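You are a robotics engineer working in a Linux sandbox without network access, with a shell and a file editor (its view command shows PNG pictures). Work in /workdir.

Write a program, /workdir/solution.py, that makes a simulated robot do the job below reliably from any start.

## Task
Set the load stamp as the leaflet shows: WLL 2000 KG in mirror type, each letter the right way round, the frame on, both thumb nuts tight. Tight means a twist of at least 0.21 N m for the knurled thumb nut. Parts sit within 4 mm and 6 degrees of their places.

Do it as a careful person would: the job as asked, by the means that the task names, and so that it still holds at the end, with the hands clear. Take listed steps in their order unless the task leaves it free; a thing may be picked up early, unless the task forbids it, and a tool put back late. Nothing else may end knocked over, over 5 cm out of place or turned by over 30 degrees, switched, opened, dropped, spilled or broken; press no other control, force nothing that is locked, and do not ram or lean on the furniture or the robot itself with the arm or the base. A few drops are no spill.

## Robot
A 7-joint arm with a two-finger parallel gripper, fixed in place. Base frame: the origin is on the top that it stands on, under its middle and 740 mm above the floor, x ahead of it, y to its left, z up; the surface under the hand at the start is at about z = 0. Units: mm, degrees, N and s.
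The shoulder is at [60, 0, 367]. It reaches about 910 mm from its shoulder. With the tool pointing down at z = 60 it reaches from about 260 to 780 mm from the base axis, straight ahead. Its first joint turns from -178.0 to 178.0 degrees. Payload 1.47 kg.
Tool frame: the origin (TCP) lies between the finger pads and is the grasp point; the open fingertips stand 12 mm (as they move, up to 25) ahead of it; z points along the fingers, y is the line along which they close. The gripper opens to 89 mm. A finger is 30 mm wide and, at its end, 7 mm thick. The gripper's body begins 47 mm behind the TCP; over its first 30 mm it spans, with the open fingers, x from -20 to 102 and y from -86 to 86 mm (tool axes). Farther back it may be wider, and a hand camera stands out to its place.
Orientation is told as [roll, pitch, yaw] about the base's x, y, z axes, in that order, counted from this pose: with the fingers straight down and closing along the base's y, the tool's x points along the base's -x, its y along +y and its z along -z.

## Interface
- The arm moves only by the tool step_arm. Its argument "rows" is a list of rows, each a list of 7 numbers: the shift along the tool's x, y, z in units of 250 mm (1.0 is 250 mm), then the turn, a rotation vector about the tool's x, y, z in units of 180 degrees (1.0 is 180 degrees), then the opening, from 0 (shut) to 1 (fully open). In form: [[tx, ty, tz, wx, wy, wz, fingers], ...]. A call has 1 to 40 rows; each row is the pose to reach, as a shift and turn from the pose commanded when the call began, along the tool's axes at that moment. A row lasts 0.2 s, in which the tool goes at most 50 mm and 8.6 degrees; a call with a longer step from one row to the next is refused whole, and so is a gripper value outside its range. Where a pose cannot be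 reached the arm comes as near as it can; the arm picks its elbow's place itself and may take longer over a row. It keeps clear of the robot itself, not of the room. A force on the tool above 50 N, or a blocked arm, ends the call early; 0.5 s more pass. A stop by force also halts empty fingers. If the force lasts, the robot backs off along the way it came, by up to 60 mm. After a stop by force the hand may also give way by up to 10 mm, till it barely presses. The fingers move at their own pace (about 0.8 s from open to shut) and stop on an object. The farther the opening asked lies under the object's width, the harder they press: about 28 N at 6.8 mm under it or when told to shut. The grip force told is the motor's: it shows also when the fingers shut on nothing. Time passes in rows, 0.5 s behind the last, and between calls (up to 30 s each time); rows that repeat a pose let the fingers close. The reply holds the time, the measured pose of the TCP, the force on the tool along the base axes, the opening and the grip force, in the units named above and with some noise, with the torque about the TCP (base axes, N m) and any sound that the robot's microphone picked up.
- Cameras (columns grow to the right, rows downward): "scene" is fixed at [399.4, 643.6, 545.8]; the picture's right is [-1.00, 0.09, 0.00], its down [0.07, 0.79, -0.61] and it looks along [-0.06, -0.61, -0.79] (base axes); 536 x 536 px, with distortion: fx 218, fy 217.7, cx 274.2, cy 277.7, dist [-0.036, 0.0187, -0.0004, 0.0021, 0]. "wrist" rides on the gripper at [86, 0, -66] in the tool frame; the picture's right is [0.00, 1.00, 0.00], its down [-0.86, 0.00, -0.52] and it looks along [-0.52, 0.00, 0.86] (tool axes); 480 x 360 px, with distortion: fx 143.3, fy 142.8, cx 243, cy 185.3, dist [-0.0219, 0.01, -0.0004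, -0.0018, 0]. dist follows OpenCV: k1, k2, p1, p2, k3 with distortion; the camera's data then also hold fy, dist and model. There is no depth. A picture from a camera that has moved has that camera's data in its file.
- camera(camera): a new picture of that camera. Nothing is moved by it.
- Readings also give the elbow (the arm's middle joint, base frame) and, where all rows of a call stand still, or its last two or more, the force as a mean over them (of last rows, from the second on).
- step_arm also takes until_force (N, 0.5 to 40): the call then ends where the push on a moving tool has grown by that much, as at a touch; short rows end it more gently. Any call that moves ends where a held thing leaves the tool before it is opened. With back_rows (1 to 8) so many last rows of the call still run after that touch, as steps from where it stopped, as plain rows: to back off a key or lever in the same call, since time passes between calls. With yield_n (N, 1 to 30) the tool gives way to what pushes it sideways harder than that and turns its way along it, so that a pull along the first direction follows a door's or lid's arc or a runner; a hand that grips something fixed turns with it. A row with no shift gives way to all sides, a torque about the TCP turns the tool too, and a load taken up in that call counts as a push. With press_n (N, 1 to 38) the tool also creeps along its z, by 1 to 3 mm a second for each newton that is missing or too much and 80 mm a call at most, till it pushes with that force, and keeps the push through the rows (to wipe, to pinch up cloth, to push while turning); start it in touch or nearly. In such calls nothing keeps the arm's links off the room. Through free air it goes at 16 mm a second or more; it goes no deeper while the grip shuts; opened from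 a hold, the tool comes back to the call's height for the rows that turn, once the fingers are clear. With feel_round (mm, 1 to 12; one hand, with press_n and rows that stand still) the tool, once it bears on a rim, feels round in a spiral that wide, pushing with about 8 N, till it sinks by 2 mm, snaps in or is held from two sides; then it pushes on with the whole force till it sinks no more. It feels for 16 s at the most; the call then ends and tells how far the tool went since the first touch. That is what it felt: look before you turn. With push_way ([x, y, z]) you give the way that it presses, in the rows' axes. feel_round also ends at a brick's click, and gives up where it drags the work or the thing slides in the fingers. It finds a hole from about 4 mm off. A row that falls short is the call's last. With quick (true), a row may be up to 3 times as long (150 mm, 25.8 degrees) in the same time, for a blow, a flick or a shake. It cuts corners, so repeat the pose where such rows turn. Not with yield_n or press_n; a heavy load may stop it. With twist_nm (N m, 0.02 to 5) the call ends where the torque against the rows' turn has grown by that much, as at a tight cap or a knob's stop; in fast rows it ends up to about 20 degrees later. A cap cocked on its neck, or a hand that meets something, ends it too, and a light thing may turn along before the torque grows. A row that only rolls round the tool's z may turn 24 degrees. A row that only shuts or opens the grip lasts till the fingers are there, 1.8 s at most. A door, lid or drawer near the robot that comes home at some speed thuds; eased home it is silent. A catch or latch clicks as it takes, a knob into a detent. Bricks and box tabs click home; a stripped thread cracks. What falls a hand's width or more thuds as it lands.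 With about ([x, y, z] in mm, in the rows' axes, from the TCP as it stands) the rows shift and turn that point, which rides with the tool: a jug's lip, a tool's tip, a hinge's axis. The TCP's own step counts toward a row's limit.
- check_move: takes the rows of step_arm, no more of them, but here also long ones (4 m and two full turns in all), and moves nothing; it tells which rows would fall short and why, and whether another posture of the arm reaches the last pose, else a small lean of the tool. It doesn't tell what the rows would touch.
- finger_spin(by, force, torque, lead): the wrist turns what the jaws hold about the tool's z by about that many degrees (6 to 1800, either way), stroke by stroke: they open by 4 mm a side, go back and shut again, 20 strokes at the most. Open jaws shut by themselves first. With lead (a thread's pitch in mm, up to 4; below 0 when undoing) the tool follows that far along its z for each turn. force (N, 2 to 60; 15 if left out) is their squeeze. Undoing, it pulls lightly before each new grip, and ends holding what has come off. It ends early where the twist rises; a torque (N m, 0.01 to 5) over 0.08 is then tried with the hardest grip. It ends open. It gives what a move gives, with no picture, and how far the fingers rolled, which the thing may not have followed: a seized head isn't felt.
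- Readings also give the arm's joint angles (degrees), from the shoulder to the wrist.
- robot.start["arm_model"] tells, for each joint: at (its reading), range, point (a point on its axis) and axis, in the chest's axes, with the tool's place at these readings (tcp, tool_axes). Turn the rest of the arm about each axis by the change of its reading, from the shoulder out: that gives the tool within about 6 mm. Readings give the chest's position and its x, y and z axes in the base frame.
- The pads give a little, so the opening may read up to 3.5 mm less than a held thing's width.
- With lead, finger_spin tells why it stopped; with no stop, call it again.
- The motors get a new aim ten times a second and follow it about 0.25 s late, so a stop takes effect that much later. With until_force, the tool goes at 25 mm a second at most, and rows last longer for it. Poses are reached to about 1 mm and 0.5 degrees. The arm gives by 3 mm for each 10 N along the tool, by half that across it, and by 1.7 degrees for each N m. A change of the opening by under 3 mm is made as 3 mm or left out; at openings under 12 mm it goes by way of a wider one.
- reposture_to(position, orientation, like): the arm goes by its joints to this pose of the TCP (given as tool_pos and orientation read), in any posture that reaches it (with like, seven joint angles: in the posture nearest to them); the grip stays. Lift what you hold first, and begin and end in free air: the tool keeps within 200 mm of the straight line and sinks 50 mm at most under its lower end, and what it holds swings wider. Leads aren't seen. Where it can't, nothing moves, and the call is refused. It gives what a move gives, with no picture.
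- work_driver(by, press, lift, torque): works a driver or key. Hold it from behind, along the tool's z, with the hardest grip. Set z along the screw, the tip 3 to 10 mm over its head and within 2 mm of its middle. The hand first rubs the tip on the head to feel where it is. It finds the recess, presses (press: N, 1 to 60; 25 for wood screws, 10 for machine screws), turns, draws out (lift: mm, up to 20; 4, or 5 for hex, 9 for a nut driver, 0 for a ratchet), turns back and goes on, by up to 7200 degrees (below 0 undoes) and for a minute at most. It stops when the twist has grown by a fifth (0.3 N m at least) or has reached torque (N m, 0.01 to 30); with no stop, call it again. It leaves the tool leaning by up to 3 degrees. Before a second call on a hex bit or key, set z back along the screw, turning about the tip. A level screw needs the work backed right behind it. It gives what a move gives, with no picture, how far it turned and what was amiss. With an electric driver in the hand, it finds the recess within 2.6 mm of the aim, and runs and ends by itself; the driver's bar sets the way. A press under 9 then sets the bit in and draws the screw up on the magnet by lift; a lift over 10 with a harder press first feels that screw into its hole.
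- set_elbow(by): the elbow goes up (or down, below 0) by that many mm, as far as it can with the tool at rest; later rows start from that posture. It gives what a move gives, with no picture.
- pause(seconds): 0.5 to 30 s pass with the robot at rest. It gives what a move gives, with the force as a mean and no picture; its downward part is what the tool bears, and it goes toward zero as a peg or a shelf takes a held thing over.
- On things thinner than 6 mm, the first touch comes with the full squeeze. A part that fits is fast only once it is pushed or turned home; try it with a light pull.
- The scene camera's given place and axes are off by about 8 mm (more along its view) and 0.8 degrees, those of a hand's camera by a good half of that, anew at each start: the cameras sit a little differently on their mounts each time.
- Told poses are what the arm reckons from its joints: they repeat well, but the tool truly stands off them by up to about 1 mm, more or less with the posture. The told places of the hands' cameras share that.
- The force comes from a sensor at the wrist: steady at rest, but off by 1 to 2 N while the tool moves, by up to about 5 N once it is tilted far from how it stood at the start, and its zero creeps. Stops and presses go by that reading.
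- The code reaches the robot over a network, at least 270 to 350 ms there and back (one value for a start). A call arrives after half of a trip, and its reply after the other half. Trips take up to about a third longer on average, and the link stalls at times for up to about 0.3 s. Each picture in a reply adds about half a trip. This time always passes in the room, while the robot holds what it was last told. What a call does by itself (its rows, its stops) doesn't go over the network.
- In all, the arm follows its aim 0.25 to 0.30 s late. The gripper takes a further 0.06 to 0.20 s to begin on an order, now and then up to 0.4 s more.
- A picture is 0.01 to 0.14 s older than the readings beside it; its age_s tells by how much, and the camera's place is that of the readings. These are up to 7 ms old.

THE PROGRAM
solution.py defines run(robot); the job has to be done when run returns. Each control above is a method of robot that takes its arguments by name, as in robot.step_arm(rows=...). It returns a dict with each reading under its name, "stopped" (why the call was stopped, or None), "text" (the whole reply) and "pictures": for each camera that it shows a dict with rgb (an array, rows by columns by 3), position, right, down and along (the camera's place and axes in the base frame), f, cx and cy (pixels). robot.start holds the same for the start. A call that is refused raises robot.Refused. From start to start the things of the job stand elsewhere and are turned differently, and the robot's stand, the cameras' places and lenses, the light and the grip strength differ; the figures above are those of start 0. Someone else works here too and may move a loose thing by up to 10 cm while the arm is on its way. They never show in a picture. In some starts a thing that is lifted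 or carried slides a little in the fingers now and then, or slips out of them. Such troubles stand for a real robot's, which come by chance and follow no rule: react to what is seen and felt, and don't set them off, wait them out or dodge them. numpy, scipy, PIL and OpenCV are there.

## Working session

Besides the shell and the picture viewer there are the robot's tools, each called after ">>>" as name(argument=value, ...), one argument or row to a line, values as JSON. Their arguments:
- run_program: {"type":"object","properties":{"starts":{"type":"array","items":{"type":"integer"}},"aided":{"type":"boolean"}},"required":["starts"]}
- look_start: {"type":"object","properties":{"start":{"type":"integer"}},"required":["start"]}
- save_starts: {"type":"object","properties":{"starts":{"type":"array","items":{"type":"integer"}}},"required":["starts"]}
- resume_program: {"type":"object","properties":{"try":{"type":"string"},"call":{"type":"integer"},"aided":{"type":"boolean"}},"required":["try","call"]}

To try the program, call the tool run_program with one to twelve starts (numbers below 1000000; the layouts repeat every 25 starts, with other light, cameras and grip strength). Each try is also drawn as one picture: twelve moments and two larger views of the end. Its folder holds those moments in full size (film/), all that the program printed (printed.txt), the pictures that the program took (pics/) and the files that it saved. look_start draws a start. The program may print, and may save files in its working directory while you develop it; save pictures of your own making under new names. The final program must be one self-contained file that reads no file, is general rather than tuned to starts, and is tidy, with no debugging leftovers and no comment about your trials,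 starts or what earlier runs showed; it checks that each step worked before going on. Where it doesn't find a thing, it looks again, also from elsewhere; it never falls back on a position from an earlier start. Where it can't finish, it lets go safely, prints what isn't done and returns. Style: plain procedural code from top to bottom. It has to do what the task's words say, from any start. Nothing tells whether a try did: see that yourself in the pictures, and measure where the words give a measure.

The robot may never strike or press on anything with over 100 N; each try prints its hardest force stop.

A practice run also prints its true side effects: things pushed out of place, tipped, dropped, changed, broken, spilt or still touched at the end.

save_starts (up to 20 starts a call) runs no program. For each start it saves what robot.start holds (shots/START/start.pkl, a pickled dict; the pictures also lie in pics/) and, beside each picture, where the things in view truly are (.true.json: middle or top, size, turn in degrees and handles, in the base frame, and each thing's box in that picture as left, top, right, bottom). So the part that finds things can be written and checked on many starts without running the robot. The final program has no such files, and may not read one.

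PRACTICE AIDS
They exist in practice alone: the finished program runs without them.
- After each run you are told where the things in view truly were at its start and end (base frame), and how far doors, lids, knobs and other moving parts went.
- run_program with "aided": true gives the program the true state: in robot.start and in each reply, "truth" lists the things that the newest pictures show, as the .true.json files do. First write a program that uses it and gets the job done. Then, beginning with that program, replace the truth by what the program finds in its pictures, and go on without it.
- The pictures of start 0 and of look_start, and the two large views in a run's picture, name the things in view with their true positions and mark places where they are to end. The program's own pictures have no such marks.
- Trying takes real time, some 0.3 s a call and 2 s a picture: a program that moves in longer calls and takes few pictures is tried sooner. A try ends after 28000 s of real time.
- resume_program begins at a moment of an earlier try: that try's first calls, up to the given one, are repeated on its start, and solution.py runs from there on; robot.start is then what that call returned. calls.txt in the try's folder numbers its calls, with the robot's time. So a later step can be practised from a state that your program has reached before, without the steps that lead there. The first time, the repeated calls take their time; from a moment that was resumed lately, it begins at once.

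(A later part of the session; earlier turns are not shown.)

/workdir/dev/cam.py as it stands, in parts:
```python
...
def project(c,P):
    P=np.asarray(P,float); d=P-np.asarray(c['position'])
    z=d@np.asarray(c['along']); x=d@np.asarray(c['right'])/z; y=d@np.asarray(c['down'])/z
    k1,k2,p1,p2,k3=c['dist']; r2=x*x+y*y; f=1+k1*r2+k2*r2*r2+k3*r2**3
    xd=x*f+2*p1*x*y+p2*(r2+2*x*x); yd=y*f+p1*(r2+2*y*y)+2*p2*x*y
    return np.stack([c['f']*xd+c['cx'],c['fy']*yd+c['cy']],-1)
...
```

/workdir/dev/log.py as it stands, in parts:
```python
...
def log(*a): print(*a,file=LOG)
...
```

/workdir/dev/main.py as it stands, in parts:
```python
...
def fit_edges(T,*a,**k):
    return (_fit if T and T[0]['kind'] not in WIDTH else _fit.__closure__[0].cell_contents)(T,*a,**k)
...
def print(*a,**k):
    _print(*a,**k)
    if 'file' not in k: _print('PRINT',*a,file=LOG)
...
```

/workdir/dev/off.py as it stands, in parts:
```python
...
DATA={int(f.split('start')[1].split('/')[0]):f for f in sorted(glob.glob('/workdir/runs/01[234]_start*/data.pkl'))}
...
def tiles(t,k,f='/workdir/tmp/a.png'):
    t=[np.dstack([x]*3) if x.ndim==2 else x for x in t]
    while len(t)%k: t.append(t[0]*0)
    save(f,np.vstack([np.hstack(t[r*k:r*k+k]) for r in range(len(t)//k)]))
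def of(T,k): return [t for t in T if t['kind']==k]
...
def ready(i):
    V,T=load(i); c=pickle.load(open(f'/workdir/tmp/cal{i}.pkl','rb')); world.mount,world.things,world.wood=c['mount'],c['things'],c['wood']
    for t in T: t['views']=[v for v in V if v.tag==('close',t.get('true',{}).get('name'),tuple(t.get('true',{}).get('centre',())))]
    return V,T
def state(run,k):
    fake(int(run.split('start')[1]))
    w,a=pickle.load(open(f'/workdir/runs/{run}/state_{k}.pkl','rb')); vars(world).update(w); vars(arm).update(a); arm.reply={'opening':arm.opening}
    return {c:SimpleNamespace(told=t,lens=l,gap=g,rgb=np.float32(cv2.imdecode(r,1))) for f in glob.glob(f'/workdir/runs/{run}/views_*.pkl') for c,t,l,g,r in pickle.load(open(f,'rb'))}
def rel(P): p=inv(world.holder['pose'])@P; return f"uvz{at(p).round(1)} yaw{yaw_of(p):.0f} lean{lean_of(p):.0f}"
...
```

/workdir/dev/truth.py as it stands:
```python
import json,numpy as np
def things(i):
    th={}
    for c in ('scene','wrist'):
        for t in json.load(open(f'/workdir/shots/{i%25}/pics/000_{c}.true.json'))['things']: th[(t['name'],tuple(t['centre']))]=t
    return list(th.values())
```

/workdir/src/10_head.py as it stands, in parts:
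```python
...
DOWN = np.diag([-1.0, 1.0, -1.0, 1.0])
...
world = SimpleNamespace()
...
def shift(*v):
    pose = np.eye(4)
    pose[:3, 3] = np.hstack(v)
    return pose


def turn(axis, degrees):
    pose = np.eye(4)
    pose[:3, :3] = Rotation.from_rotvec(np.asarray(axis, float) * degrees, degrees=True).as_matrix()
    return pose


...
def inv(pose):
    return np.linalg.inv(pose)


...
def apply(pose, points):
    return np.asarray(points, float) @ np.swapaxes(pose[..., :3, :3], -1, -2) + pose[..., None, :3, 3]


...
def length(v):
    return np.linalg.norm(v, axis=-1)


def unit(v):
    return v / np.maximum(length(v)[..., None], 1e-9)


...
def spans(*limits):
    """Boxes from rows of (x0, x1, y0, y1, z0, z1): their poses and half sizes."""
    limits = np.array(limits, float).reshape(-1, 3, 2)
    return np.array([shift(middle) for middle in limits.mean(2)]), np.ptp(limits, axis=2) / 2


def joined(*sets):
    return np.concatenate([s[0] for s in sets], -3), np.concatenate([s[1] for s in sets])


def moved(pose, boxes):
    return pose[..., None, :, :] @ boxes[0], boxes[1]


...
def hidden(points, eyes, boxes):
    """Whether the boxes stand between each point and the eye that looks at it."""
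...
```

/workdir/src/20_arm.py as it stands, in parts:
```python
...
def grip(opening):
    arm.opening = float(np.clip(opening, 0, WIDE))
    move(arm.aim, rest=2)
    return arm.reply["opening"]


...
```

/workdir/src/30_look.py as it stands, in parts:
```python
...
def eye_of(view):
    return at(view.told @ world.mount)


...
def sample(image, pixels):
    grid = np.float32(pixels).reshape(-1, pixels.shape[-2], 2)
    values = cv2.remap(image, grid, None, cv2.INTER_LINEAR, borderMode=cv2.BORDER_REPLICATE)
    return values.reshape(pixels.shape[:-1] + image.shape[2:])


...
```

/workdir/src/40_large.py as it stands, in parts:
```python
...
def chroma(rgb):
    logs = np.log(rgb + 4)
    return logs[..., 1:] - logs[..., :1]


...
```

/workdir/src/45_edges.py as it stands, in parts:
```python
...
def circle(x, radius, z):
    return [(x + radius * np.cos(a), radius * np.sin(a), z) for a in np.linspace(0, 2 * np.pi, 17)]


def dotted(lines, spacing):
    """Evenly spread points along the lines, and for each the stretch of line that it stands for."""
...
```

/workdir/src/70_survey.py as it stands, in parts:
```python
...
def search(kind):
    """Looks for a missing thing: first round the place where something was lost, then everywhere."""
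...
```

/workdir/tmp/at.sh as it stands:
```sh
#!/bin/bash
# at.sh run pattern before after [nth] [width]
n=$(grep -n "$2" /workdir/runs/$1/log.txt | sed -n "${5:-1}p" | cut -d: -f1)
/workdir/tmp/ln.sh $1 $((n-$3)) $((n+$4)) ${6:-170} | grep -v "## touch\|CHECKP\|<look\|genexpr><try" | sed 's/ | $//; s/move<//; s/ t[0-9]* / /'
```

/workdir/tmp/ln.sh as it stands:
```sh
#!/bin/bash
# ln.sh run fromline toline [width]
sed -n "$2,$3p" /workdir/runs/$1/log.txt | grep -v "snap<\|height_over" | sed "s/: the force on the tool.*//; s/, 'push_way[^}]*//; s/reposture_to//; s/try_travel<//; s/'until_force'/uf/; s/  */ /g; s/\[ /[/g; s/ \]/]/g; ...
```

```bash
cd /workdir && tmp/at.sh 025_start19 "did not close on the frame" 16 0 1 170; echo; tmp/at.sh 025_start16 "did not close on the frame" 16 0 1 170;  echo; tmp/at.sh 025_start18 "did not close on the nut" 18 0 1 170
```

```text
 ## fit_edges 167 2v [312.59 339.59 0] -94.96 0.0s
562 grip<pick_up 3 uvz [159.2 49.2 122.4] rpy [0 -0.2 34.9] F [-0.4 0.8 0.7] T [-0.13 -0.06 0] op 60.8
 ## fit_edges 213 1v frame uvz[-25.1 -109.8 0.1] yaw159 lean0 s0 0.0s
 ## is_there frame uvz[-25.1 -109.8 0.1] yaw159 lean0 s0 True 0.0s
565 pick_up<take_frame 2 {uf: 8} uvz [-25.3 -109.3 55.5] rpy [-0.4 0.2 -21.1] F [-0.2 0.8 0.8] T [-0.12 -0.02 0.01] op 60.8
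566 touch<g 7 {uf: 6} uvz [-26 -109.6 26.2] rpy [-0.4 0.1 -21.1] F [-0.3 0.8 0.7] T [-0.11 -0.02 0.01] op 60.8
567 grip<pick_up 3 uvz [-26.3 -108.2 29] rpy [-0.2 0.3 -21.3] F [0.5 1.7 7.3] T [-0.14 -0.18 0.04] op 0.0
568 grip<pick_up 3 uvz [-26.5 -108.2 28.9] rpy [-0.3 0.2 -21.2] F [-0.3 0.7 1.2] T [-0.1 -0.03 0.01] op 61.2
569 pick_up<take_frame 3 uvz [-23.8 -110.9 97.7] rpy [0 0 -21.2] F [-0.5 0.8 0.5] T [-0.12 -0.05 0.01] op 61.2
PRINT Trouble in putting the frame on: the fingers did not close on the frame.

 ## fit_edges 201 2v [495.57 -132.24 0] 131.93 0.0s
603 grip<pick_up 3 uvz [173.5 -17.8 122.7] rpy [0 0 -11.8] F [0.6 0 -1.3] T [0.01 0.07 -0.03] op 25.6
 ## fit_edges 188 1v frame uvz[3.6 -152.6 0.5] yaw5 lean1 s0 0.0s
 ## is_there frame uvz[3.6 -152.6 0.5] yaw5 lean1 s0 True 0.0s
606 pick_up<take_frame 2 {uf: 8} uvz [1.7 -134.2 57.8] rpy [-0.8 0 5.4] F [0.8 0 -1.1] T [0 0.11 -0.04] op 25.6
607 touch<g 6 {uf: 6} uvz [1.7 -134.9 27.2] rpy [-0.8 0 5.4] F [0.8 -0 -1.4] T [0.01 0.11 -0.04] op 25.6
608 grip<pick_up 3 uvz [1.1 -135 29.2] rpy [-0.8 0 5.4] F [0.8 0.7 1.1] T [0.06 0.04 -0.03] op 0.0
609 grip<pick_up 3 uvz [0.3 -136.5 30.2] rpy [-1 0 5.5] F [0.7 -0.3 2.9] T [0.1 0.07 -0.02] op 25.9
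610 pick_up<take_frame 3 uvz [3.4 -133.2 99.6] rpy [-1 -0.1 5.4] F [0.8 0.4 -1.3] T [-0.06 0.1 -0.03] op 25.9
PRINT Trouble in putting the frame on: the fingers did not close on the frame.

 ## fit_edges 55 3v nut uvz[54.3 -128.5 0] yaw95 lean0 s0 0.0s
 TRUE nut [53.8 -129.5 12] yaw -5 tilt 154 [0.0, 24.0] found mid [54.3 -128.5 6.5]
 ## inspect nut [54 -129 14] -> nut uvz[54.3 -128.5 0] yaw95 lean0 s55 0.3s
716 grip<pick_up 3 uvz [116.1 -150.2 92.2] rpy [6.7 -18.8 -55.9] F [-0.6 -1.5 1] T [0.27 -0.06 0.11] op 43.2
 ## fit_edges 31 1v nut uvz[54.1 -127.6 0] yaw95 lean0 s55 0.0s
 ## is_there nut uvz[54.1 -127.6 0] yaw95 lean0 s55 True 0.0s
722 pick_up<take_nut 2 {uf: 8} uvz [45.9 -111.1 62.3] rpy [-0.1 20.4 114.9] F [-0.9 -1.4 1.1] T [0.26 -0.11 0.1] op 43.2
723 touch<g 6 {uf: 6} uvz [50.1 -120.3 34.9] rpy [-0.1 20.4 114.9] F [-0.7 -1.7 0.7] T [0.27 -0.09 0.09] op 43.2
724 grip<pick_up 3 uvz [50.2 -120.2 35.1] rpy [-0.1 20.3 114.9] F [-0.6 -1.6 0.8] T [0.26 -0.07 0.08] op 22.4
725 grip<pick_up 3 uvz [50.2 -120.2 35] rpy [-0.1 20.3 114.9] F [-0.6 -1.6 0.7] T [0.23 -0.1 0.09] op 43.2
726 pick_up<take_nut 3 uvz [46.1 -110.9 107.8] rpy [-0 20.3 114.9] F [-0.5 -1.7 0.5] T [0.28 -0.07 0.1] op 43.2
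PRINT Trouble in tightening the first nut: the fingers did not close on the nut.
```

```bash
cd /workdir && for r in 1 11 16 17 18 19; do echo == $r; grep "TRUE nut\|## inspect nut\|CHAOS dropped the nut" runs/025_start$r/log.txt | tail -n +3 | uniq | sed 's/  */ /g' | cut -c1-130 | head -12; done
```

```text
== 1
 TRUE nut [ 33.9 169.5 7. ] yaw -176 tilt 0 [0.0, 13.0] {}
 TRUE nut [117.5 94.9 7. ] yaw 11 tilt 0 [0.0, 13.0] {}
PRINT Trouble in tightening the first nut: CHAOS dropped the nut.
 TRUE nut [ 33.9 169.3 7. ] yaw -176 tilt 0 [0.0, 13.0] {}
 TRUE nut [124.1 36.1 122. ] yaw 15 tilt 0 [116.0, 129.0] {}
== 11
 TRUE nut [-32. 172.7 7. ] yaw -38 tilt 0 [0.0, 13.0] {}
 TRUE nut [ 94.2 160.2 7. ] yaw -51 tilt 0 [0.0, 13.0] {}
PRINT Trouble in tightening the first nut: CHAOS dropped the nut.
 ## inspect nut [136. 71. 14.] -> nut uvz[135.9 71.8 0. ] yaw136 lean0 s78 0.3s
 TRUE nut [129.8 -1.2 106. ] yaw 170 tilt 180 [100.0, 113.0] {}
 TRUE nut [172.2 30.3 13. ] yaw -90 tilt 151 [0.0, 25.0] {}
== 16
 TRUE nut [-120.6 161.7 7. ] yaw -59 tilt 0 [0.0, 13.0] {}
 TRUE nut [ 61.6 157.9 7. ] yaw 22 tilt 0 [0.0, 13.0] {}
PRINT Trouble in tightening the first nut: CHAOS dropped the nut.
 TRUE nut [128.8 0.7 107. ] yaw -17 tilt 0 [100.0, 114.0] {}
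 TRUE nut [158.7 77.4 7. ] yaw 122 tilt 0 [0.0, 13.0] {}
 TRUE nut [129.6 0. 34. ] yaw -159 tilt 0 [27.0, 41.0] {}
 TRUE nut [158.7 77.4 7. ] yaw 122 tilt 0 [0.0, 13.0] {}
 TRUE nut [158.7 77.4 7. ] yaw 122 tilt 0 [0.0, 13.0] found mid [158.1 77.4 6.5]
 ## inspect nut [156. 77. 14.] -> nut uvz[158.1 77.4 0. ] yaw-132 lean0 s148 0.4s
PRINT Trouble in tightening the second nut: CHAOS dropped the nut.
 TRUE nut [129.6 0. 34. ] yaw -159 tilt 0 [27.0, 41.0] found mid None
 ## inspect nut [129. 2. 14.] -> None 0.3s
== 17
 TRUE nut [-150.9 170. 7. ] yaw -164 tilt 0 [0.0, 13.0] {}
 TRUE nut [ 82.8 164.4 7. ] yaw -127 tilt 0 [0.0, 13.0] {}
PRINT Trouble in tightening the first nut: CHAOS dropped the nut.
 ## inspect nut [170. 98. 14.] -> nut uvz[169.3 98.9 0. ] yaw-6 lean0 s76 0.3s
 ## inspect nut [197. 63. 14.] -> nut uvz[196.7 62.7 0. ] yaw-6 lean0 s114 0.4s
 TRUE nut [-150.9 170.4 7. ] yaw -164 tilt 0 [0.0, 13.0] {}
 TRUE nut [ 96.9 5.1 122. ] yaw -151 tilt 0 [115.0, 128.0] {}
 TRUE nut [-150.9 170.4 7. ] yaw -164 tilt 0 [0.0, 13.0] {}
 TRUE nut [ 96.9 5.1 122. ] yaw -151 tilt 0 [115.0, 128.0] {}
 TRUE nut [127.5 -0.2 34. ] yaw 70 tilt 0 [27.0, 41.0] {}
 TRUE nut [-131.7 2.4 108. ] yaw -91 tilt 180 [101.0, 115.0] {}
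== 18
 TRUE nut [-126.8 -69.9 7. ] yaw -57 tilt 0 [0.0, 13.0] {}
 TRUE nut [77.2 77.4 7. ] yaw -37 tilt 0 [0.0, 13.0] {}
PRINT Trouble in tightening the first nut: CHAOS dropped the nut.
 TRUE nut [ 53.8 -129.5 12. ] yaw -5 tilt 154 [0.0, 24.0] found mid [ 54.3 -128.5 6.5]
 ## inspect nut [ 54. -129. 14.] -> nut uvz[ 54.3 -128.5 0. ] yaw95 lean0 s55 0.3s
 TRUE nut [ 56.7 -128.2 12. ] yaw -4 tilt 157 [0.0, 23.0] found mid [ 57.1 -127. 6.5]
 ## inspect nut [ 57. -128. 14.] -> nut uvz[ 57.1 -127. 0. ] yaw95 lean0 s55 0.4s
 TRUE nut [ 57.7 -128.1 11. ] yaw -9 tilt 159 [0.0, 22.0] found mid [ 58.3 -126.9 6.5]
 ## inspect nut [ 58. -128. 14.] -> nut uvz[ 58.3 -126.9 0. ] yaw95 lean0 s54 0.4s
 TRUE nut [ 59.6 -126.9 11. ] yaw -9 tilt 160 [0.0, 22.0] found mid [ 60.2 -125.9 6.5]
 ## inspect nut [ 60. -127. 14.] -> nut uvz[ 60.2 -125.9 0. ] yaw95 lean0 s52 0.4s
 TRUE nut [127.9 -1.5 112. ] yaw -44 tilt 160 [101.0, 123.0] {}
== 19
 TRUE nut [-85.2 67.7 7. ] yaw -19 tilt 0 [0.0, 13.0] {}
 TRUE nut [128.3 162.6 7. ] yaw 10 tilt 0 [0.0, 13.0] {}
PRINT Trouble in tightening the first nut: CHAOS dropped the nut.
 TRUE nut [129.8 -1.4 107. ] yaw -24 tilt 0 [100.0, 113.0] {}
 TRUE nut [127. 88.7 7. ] yaw 16 tilt 0 [0.0, 13.0] {}
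 TRUE nut [128.8 -1.5 34. ] yaw -169 tilt 0 [27.0, 41.0] {}
 TRUE nut [127. 88.7 7. ] yaw 16 tilt 0 [0.0, 13.0] {}
 TRUE nut [127. 88.7 7. ] yaw 16 tilt 0 [0.0, 13.0] found mid [127.2 89.8 6.5]
 ## inspect nut [127. 90. 14.] -> nut uvz[127.2 89.8 0. ] yaw95 lean0 s126 0.3s
 TRUE nut [128.8 -1.5 34. ] yaw -169 tilt 0 [27.0, 41.0] {}
 TRUE nut [-128.3 0.3 107. ] yaw 41 tilt 0 [101.0, 114.0] {}
 TRUE nut [128.8 -1.5 34. ] yaw -169 tilt 0 [28.0, 41.0] {}
```

View /workdir/runs/025_start16/film.png

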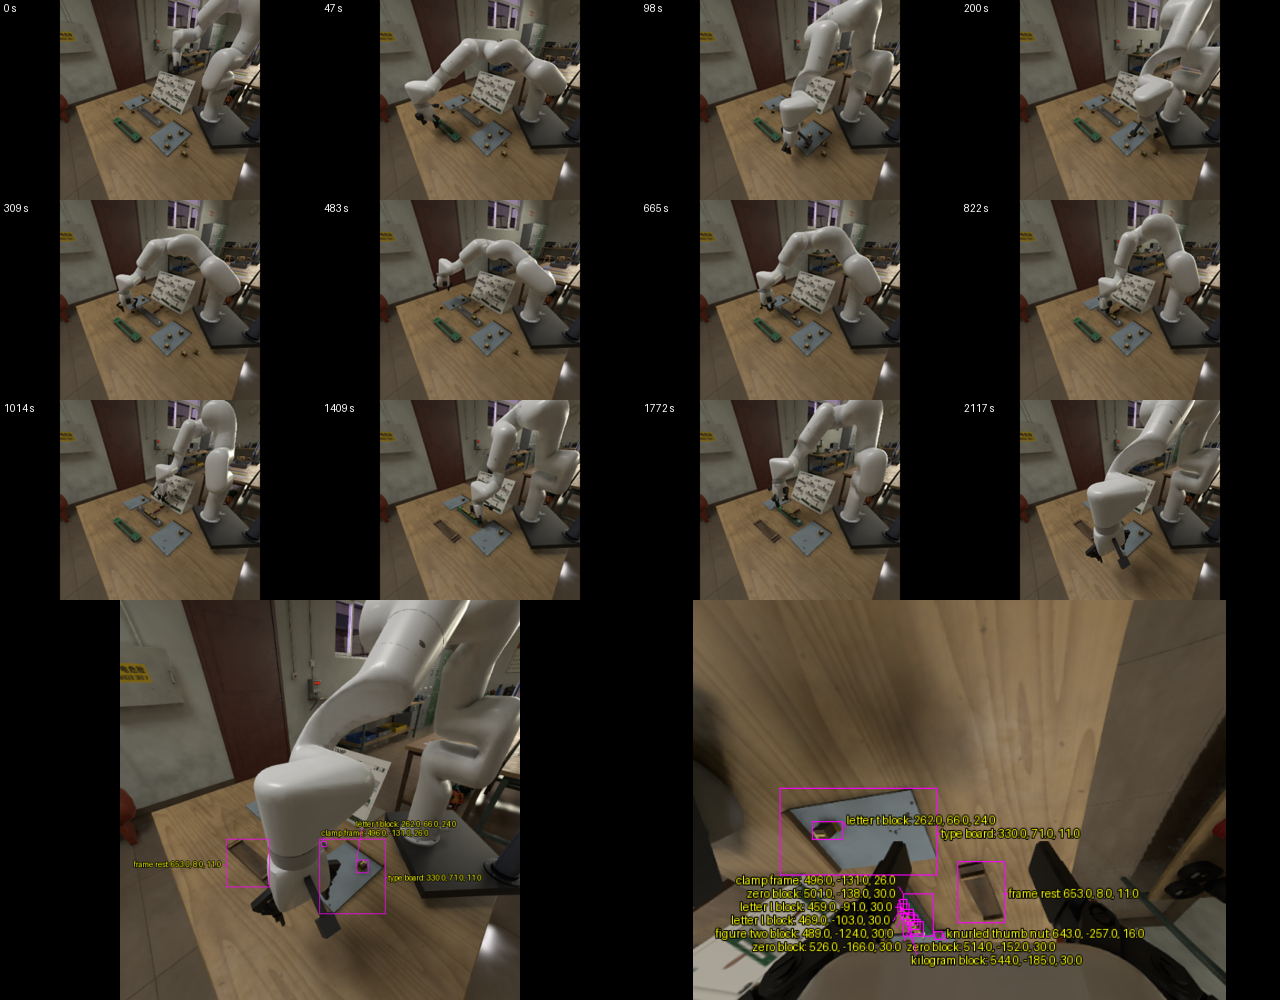

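```bash
cd /workdir && cat > tmp/n1.py <<'E'
exec(open('/workdir/dev/off.py').read())
import os
T=[]
def last(run): return sorted([f.split('state_')[1][:-4] for f in glob.glob(f'/workdir/runs/{run}/state_T*.pkl')],key=lambda s:int(s[1:]))
for run,p,uv,after in (('025_start16',(643,-257,16),False,-6),('025_start11',(172.2,30.3,13),True,-5),('025_start18',(53.8,-129.5,12),True,-5),('025_start16',(158.7,77.4,7),True,-7)):
    L=last(run); V=state(run,L[after]); c0=int(L[after][1:]); c1=int(L[after+1][1:]) if run=='025_start18' or after==-7 else 9999
    p=apply(world.holder['pose'],[p])[0] if uv else np.array(p,float)
    S=sorted([(length(eye_of(v)-p),c) for c,v in V.items() if c1>c>c0 and project(v,p[None])[1][0]])
    S=[s for k,s in enumerate(S) if k==0 or s[0]-S[k-1][0]>1 or s[0]<150][:5]; print(run,apply(inv(world.holder['pose']),[p]),[(int(a),b) for a,b in S])
    for k in range(5):
        if k<len(S):
            v=V[S[k][1]]; u=project(v,p[None])[0][0]; im=cv2.resize(cv2.getRectSubPix(v.rgb,(64,64),tuple(u)),None,fx=4,fy=4,interpolation=cv2.INTER_CUBIC)*1.3
        else: im=np.zeros((256,256,3))
        T.append(im)
tiles(T,5)
E
python3 tmp/n1.py
```

```text
025_start16 [[-191.19  -26.36   16.  ]] [(225, 853), (235, 784), (240, 991), (243, 934), (269, 1097)]
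025_start11 [[172.2  30.3  13. ]] [(123, 859), (157, 863), (166, 855), (204, 1073), (206, 1003)]
025_start18 [[  53.8 -129.5   12. ]] [(123, 715), (124, 711), (154, 707), (185, 721), (221, 705)]
025_start16 [[158.7  77.4   7. ]] [(134, 770), (135, 766), (136, 762), (147, 749), (179, 751)]
```

View /workdir/tmp/a.png

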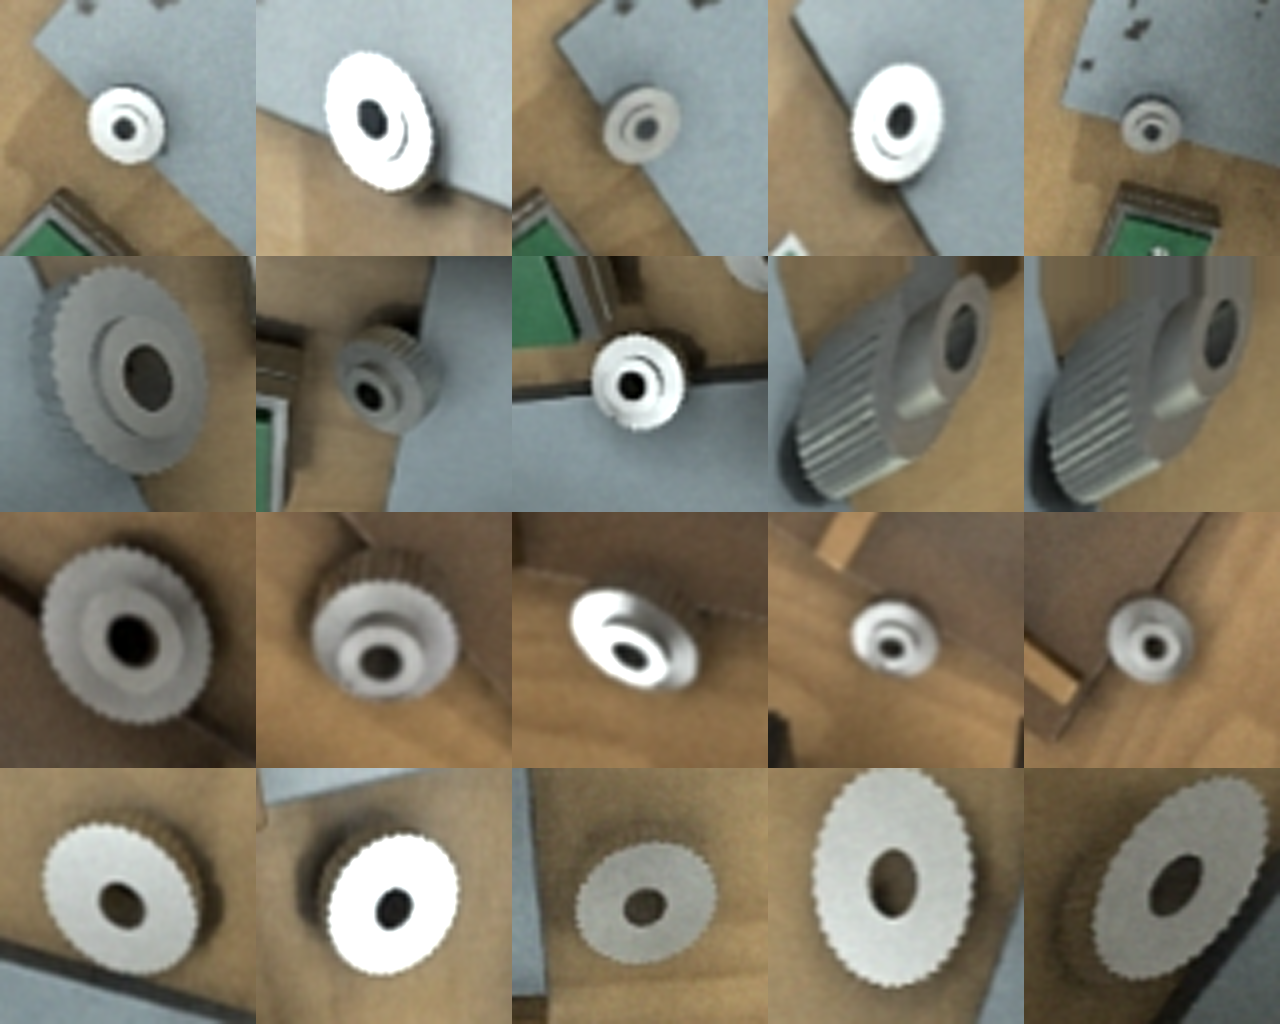

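```bash
cd /workdir
cat > tmp/n2.py <<'E'
exec(open('/workdir/dev/off.py').read())
for i in list(DATA)[:17]:
    try: V,T=ready(i)
    except Exception as e: print(i,e); continue
    ras=[v for v in V if v.tag=='ras']; N=[];B=[]
    for v in ras:
        for t in of(T,'nut'):
            p=apply(t['pose'],circle(0,9,13)); u,s=project(v,p)
            if s.all() and unit(eye_of(v)-p[0])[2]>0.8: c=np.median(sample(v.rgb,u),0); N.append([*(chroma(c)-world.wood),c[1]])
        for t in of(T,'board'):
            p=apply(t['pose'],circle(0,60,9)); u,s=project(v,p)
            if s.all() and unit(eye_of(v)-p[0])[2]>0.7: c=np.median(sample(v.rgb,u),0); B.append([*(chroma(c)-world.wood),c[1]])
    N=np.array(N);B=np.array(B)
    print(i,'white',-world.wood,'nut',N.min(0),N.max(0),'board',B.min(0),B.max(0))
E
python3 tmp/n2.py
```

```text
16 white [0.12 0.37] nut [  0.15   0.4  195.95] [  0.15   0.4  198.15] board [  0.21   0.48 111.07] [  0.24   0.51 116.3 ]
102 white [0.14 0.47] nut [  0.16   0.44 111.75] [  0.18   0.46 247.91] board [ 0.23  0.53 58.13] [  0.26   0.56 115.63]
105 white [0.22 0.61] nut [ 0.15  0.37 81.51] [  0.19   0.54 207.07] board [ 0.23  0.54 65.56] [ 0.24  0.56 90.38]
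106 white [0.14 0.43] nut [ 0.15  0.37 83.11] [  0.17   0.46 149.64] board [ 0.24  0.54 77.85] [ 0.25  0.54 99.19]
121 white [0.19 0.54] nut [  0.19   0.46 111.72] [  0.19   0.47 231.  ] board [ 0.23  0.53 86.12] [  0.25   0.58 108.34]
104 white [0.16 0.46] nut [  0.16   0.41 110.19] [  0.18   0.46 194.75] board [ 0.23  0.55 78.1 ] [ 0.25  0.57 87.08]
107 white [0.17 0.48] nut [ 0.14  0.4  88.42] [  0.17   0.47 202.53] board [ 0.19  0.46 67.25] [ 0.25  0.55 86.56]
109 white [0.16 0.43] nut [ 0.16  0.4  98.47] [  0.17   0.45 189.39] board [ 0.23  0.52 94.45] [  0.24   0.57 101.01]
110 white [0.16 0.51] nut [ 0.17  0.39 68.91] [  0.17   0.47 159.31] board [ 0.23  0.54 67.31] [  0.25   0.58 111.25]
111 white [0.17 0.49] nut [ 0.15  0.38 64.91] [  0.17   0.47 150.56] board [ 0.23  0.53 58.34] [ 0.25  0.56 91.95]
113 white [0.19 0.57] nut [  0.14   0.36 113.96] [  0.19   0.5  223.17] board [ 0.23  0.54 77.66] [  0.24   0.57 123.94]
115 white [0.22 0.63] nut [  0.18   0.48 114.15] [  0.22   0.63 255.  ] board [ 0.21  0.55 70.91] [  0.25   0.59 130.26]
117 white [0.16 0.48] nut [  0.19   0.45 108.37] [  0.19   0.45 145.93] board [ 0.24  0.5  77.83] [  0.25   0.55 120.09]
120 white [0.18 0.5 ] nut [  0.19   0.45 105.83] [  0.19   0.48 178.86] board [ 0.22  0.53 67.8 ] [  0.26   0.58 118.82]
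122 white [0.2  0.56] nut [ 0.11  0.31 56.42] [  0.19   0.47 179.01] board [ 0.22  0.53 59.94] [  0.25   0.58 133.5 ]
123 white [0.19 0.54] nut [  0.17   0.47 174.57] [  0.18   0.48 178.82] board [ 0.22  0.52 61.22] [  0.25   0.59 100.93]
124 white [0.18 0.52] nut [  0.16   0.42 123.58] [  0.17   0.46 171.83] board [ 0.21  0.48 75.42] [  0.24   0.53 108.97]
```

```bash
cd /workdir && cat > tmp/n3.py <<'E'
exec(open('/workdir/dev/off.py').read())
def last(run): return sorted([f.split('state_')[1][:-4] for f in glob.glob(f'/workdir/runs/{run}/state_T*.pkl')],key=lambda s:int(s[1:]))
T=[]
def octa(r,z0,z1):
    c=spans((-r*0.924,r*0.924,-r*0.383,r*0.383,z0,z1)); return joined(*[moved(turn(Z,a),c) for a in (0,45,90,135)])
for run,p,cs in (('025_start11',(172.2,30.3,13),(855,859,863,1073)),('025_start18',(53.8,-129.5,12),(707,711,715))):
    V=state(run,last(run)[-5]); p=apply(world.holder['pose'],[p])[0]; vs=[V[c] for c in cs]
    world.things=[t for t in world.things if t['kind']!='nut']
    res=[]
    for hr,hh in ((7,4),(7,5),(7,3),(7.5,4),(6.5,4),(7,6),(7.5,5),(8,5),(8,4)):
        outline=lambda k:dotted([circle(0,14,13),circle(0,4,13),circle(0,14,hh),circle(0,hr,0),circle(0,4,0),circle(0,hr,hh)],3)
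        solid=lambda k:joined(octa(14,hh,13),octa(hr,0,hh))
        best=[]
        for yaw in range(0,360,45):
            t=dict(kind='nut',pose=shift(p)@turn(Z,yaw)@turn(Y,152)@shift(0,0,-6.5))
            best.append((fit_edges([t],vs,(4,3,2,1.5),(4,4,4,10,10,0)),t['pose']))
        n,P=max(best,key=lambda b:b[0]); print(run,hr,hh,n,rel(P@shift(0,0,6.5))); res.append((n,P,outline('nut')[0],solid('')))
    n,P,pts,so=max(res,key=lambda b:b[0])
    for v in vs:
        u=project(v,p[None])[0][0]; im=cv2.resize(cv2.getRectSubPix(v.rgb,(64,64),tuple(u)),None,fx=5,fy=5,interpolation=cv2.INTER_CUBIC)*1.3
        w=apply(P,pts); w=w[~hidden(w,eye_of(v),moved(P,so))]
        for q in project(v,w)[0]: cv2.circle(im,tuple(np.int32((q-u+32)*5)),1,(255,0,0),-1)
        T.append(im)
tiles(T,4)
E
python3 tmp/n3.py
```

```text
025_start11 7 4 229 uvz[171.6  29.9  12.6] yaw-179 lean151
025_start11 7 5 220 uvz[171.5  29.9  12.8] yaw128 lean152
025_start11 7 3 204 uvz[172.1  29.9  11.9] yaw-179 lean150
025_start11 7.5 4 254 uvz[171.7  29.9  12.7] yaw-179 lean152
025_start11 6.5 4 221 uvz[171.6  29.9  12.6] yaw-179 lean151
025_start11 7 6 202 uvz[171.6  29.6  12.9] yaw128 lean153
025_start11 7.5 5 238 uvz[171.6  29.9  12.8] yaw-179 lean152
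025_start11 8 5 252 uvz[171.6  29.9  12.7] yaw127 lean152
025_start11 8 4 266 uvz[171.7  29.9  12.7] yaw-179 lean151
025_start18 7 4 162 uvz[  53.8 -129.7   11.9] yaw-2 lean155
025_start18 7 5 153 uvz[  54.1 -129.5   12.3] yaw43 lean155
025_start18 7 3 148 uvz[  53.9 -130.    11.1] yaw99 lean154
025_start18 7.5 4 182 uvz[  53.9 -129.8   11.8] yaw98 lean155
025_start18 6.5 4 167 uvz[  53.9 -129.7   11.8] yaw98 lean154
025_start18 7 6 139 uvz[  54.2 -129.1   13.2] yaw43 lean154
025_start18 7.5 5 181 uvz[  54.  -129.5   12.3] yaw43 lean155
025_start18 8 5 204 uvz[  54.1 -129.4   12.2] yaw97 lean155
025_start18 8 4 219 uvz[  54.  -129.7   11.7] yaw98 lean155
```

View /workdir/tmp/a.png

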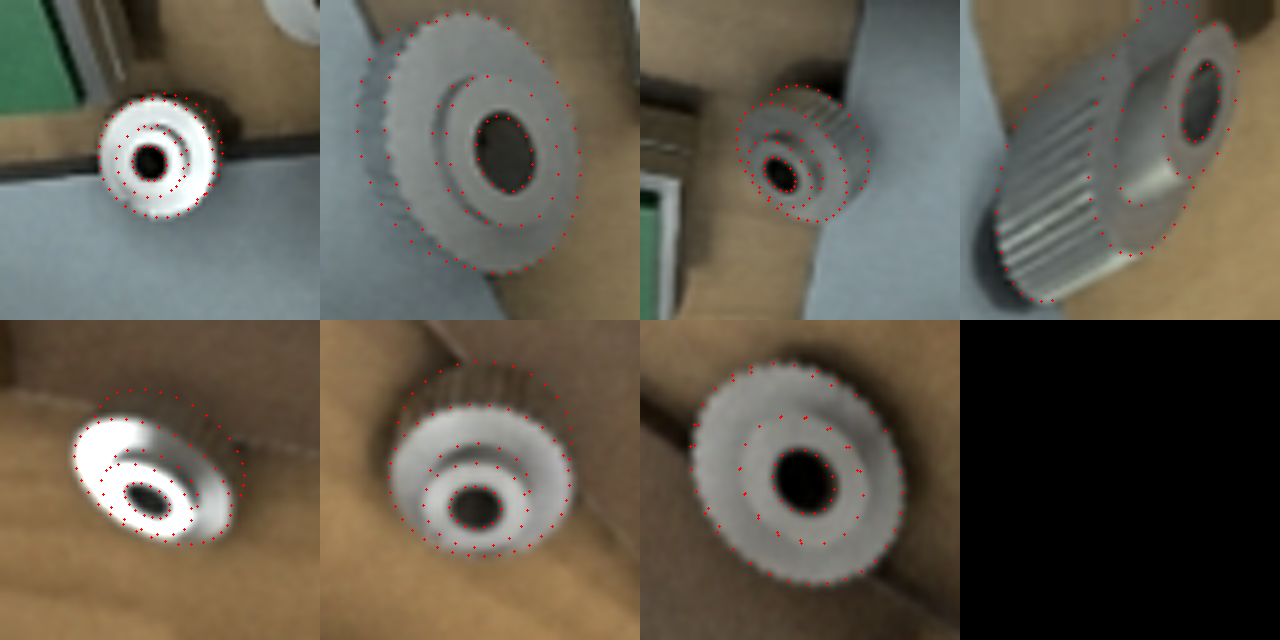

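```bash
cd /workdir && python3 - <<'E'
import glob,re
for f in sorted(glob.glob('runs/0[12][0-9]_start*/log.txt')):
    L=open(f).read().split('\n')
    for i,l in enumerate(L):
        if l.startswith('PRINT') and ('slipped' in l or 'left the tool' in l) and 'frame' not in l:
            prev=next(x for x in L[i::-1] if re.match(r'\d+ t',x))
            who=prev.split()[2]; uvz=re.search(r'uvz (\[[^]]*\])',prev).group(1); op=re.search(r'op ([\d.]+)',prev).group(1)
            nxt=next((x for x in L[i:i+120] if '## inspect' in x and 'None' not in x),'')
            print(f[5:-8],l.split(': ')[-1][:14],who[:28],re.sub(' +',' ',uvz),op,'=>',re.sub(' +',' ',nxt.split('->')[-1])[:52])
E
```

```text
021_start3 the L has slip move<pick_up<bring_block [ -0. 162.2 96.7] 14.1 =>  L uvz[-20.4 179.4 0. ] yaw-163 lean0 s98 5.8s
021_start3 the held thing move<grip<let_go [ -0. 162.5 96.4] 0.0 =>  L uvz[-20.4 179.4 0. ] yaw-163 lean0 s98 5.8s
021_start3 the blank has  try_travel<travel<carry_over [-95.3 -5.5 120. ] 0.0 =>  blank uvz[-120.7 -9.8 22.3] yaw-53 lean0 s71 2.8s
021_start8 the 0 has slip move<pick_up<bring_block [419.7 -86.9 95.6] 0.0 =>  0 uvz[421.5 -86.3 0. ] yaw137 lean0 s186 2.8s
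021_start8 the KG has sli move<pick_up<bring_last_bloc [190.5 45.9 105.1] 0.0 =>  KG uvz[189.6 47.1 9. ] yaw112 lean0 s310 4.9s
025_start11 the blank has  swing_to<<genexpr><try_trave [-355.5 -26.1 144.7] 0.0 =>  0 uvz[366.1 -35.3 9.5] yaw131 lean90 s143 6.4s
025_start11 the 0 has slip move<pick_up<shift_block [398. -47.6 87.6] 0.0 =>  0 uvz[366.1 -35.3 9.5] yaw131 lean90 s143 6.4s
025_start11 the 0 has slip swing_to<<genexpr><try_trave [-307.2 65.5 109.4] 0.0 =>  0 uvz[259.7 61.3 9. ] yaw173 lean0 s195 2.7s
025_start11 the 0 has slip move<pick_up<bring_block [256.2 56.7 104.7] 0.0 =>  0 uvz[259.7 61.3 9. ] yaw173 lean0 s195 2.7s
025_start11 the 0 has slip move<pick_up<bring_block [-326.4 61.5 103.8] 0.0 =>  0 uvz[-327.5 61.6 9. ] yaw-83 lean0 s199 3.3s
025_start11 the 0 has slip swing_to<<genexpr><try_trave [-71.5 4.6 116.4] 0.0 =>  0 uvz[-153.2 -80.8 9.5] yaw165 lean90 s170 5.3s
025_start15 the L has slip swing_to<<genexpr><try_trave [340.9 -34.3 105.5] 0.0 =>  L uvz[342.2 -34.4 9. ] yaw-37 lean0 s165 3.3s
025_start18 the blank has  move<pick_up<bring_block [-108.8 114.1 95.7] 0.0 =>  blank uvz[-114.1 116.3 6. ] yaw-118 lean90 s141 5.2
```

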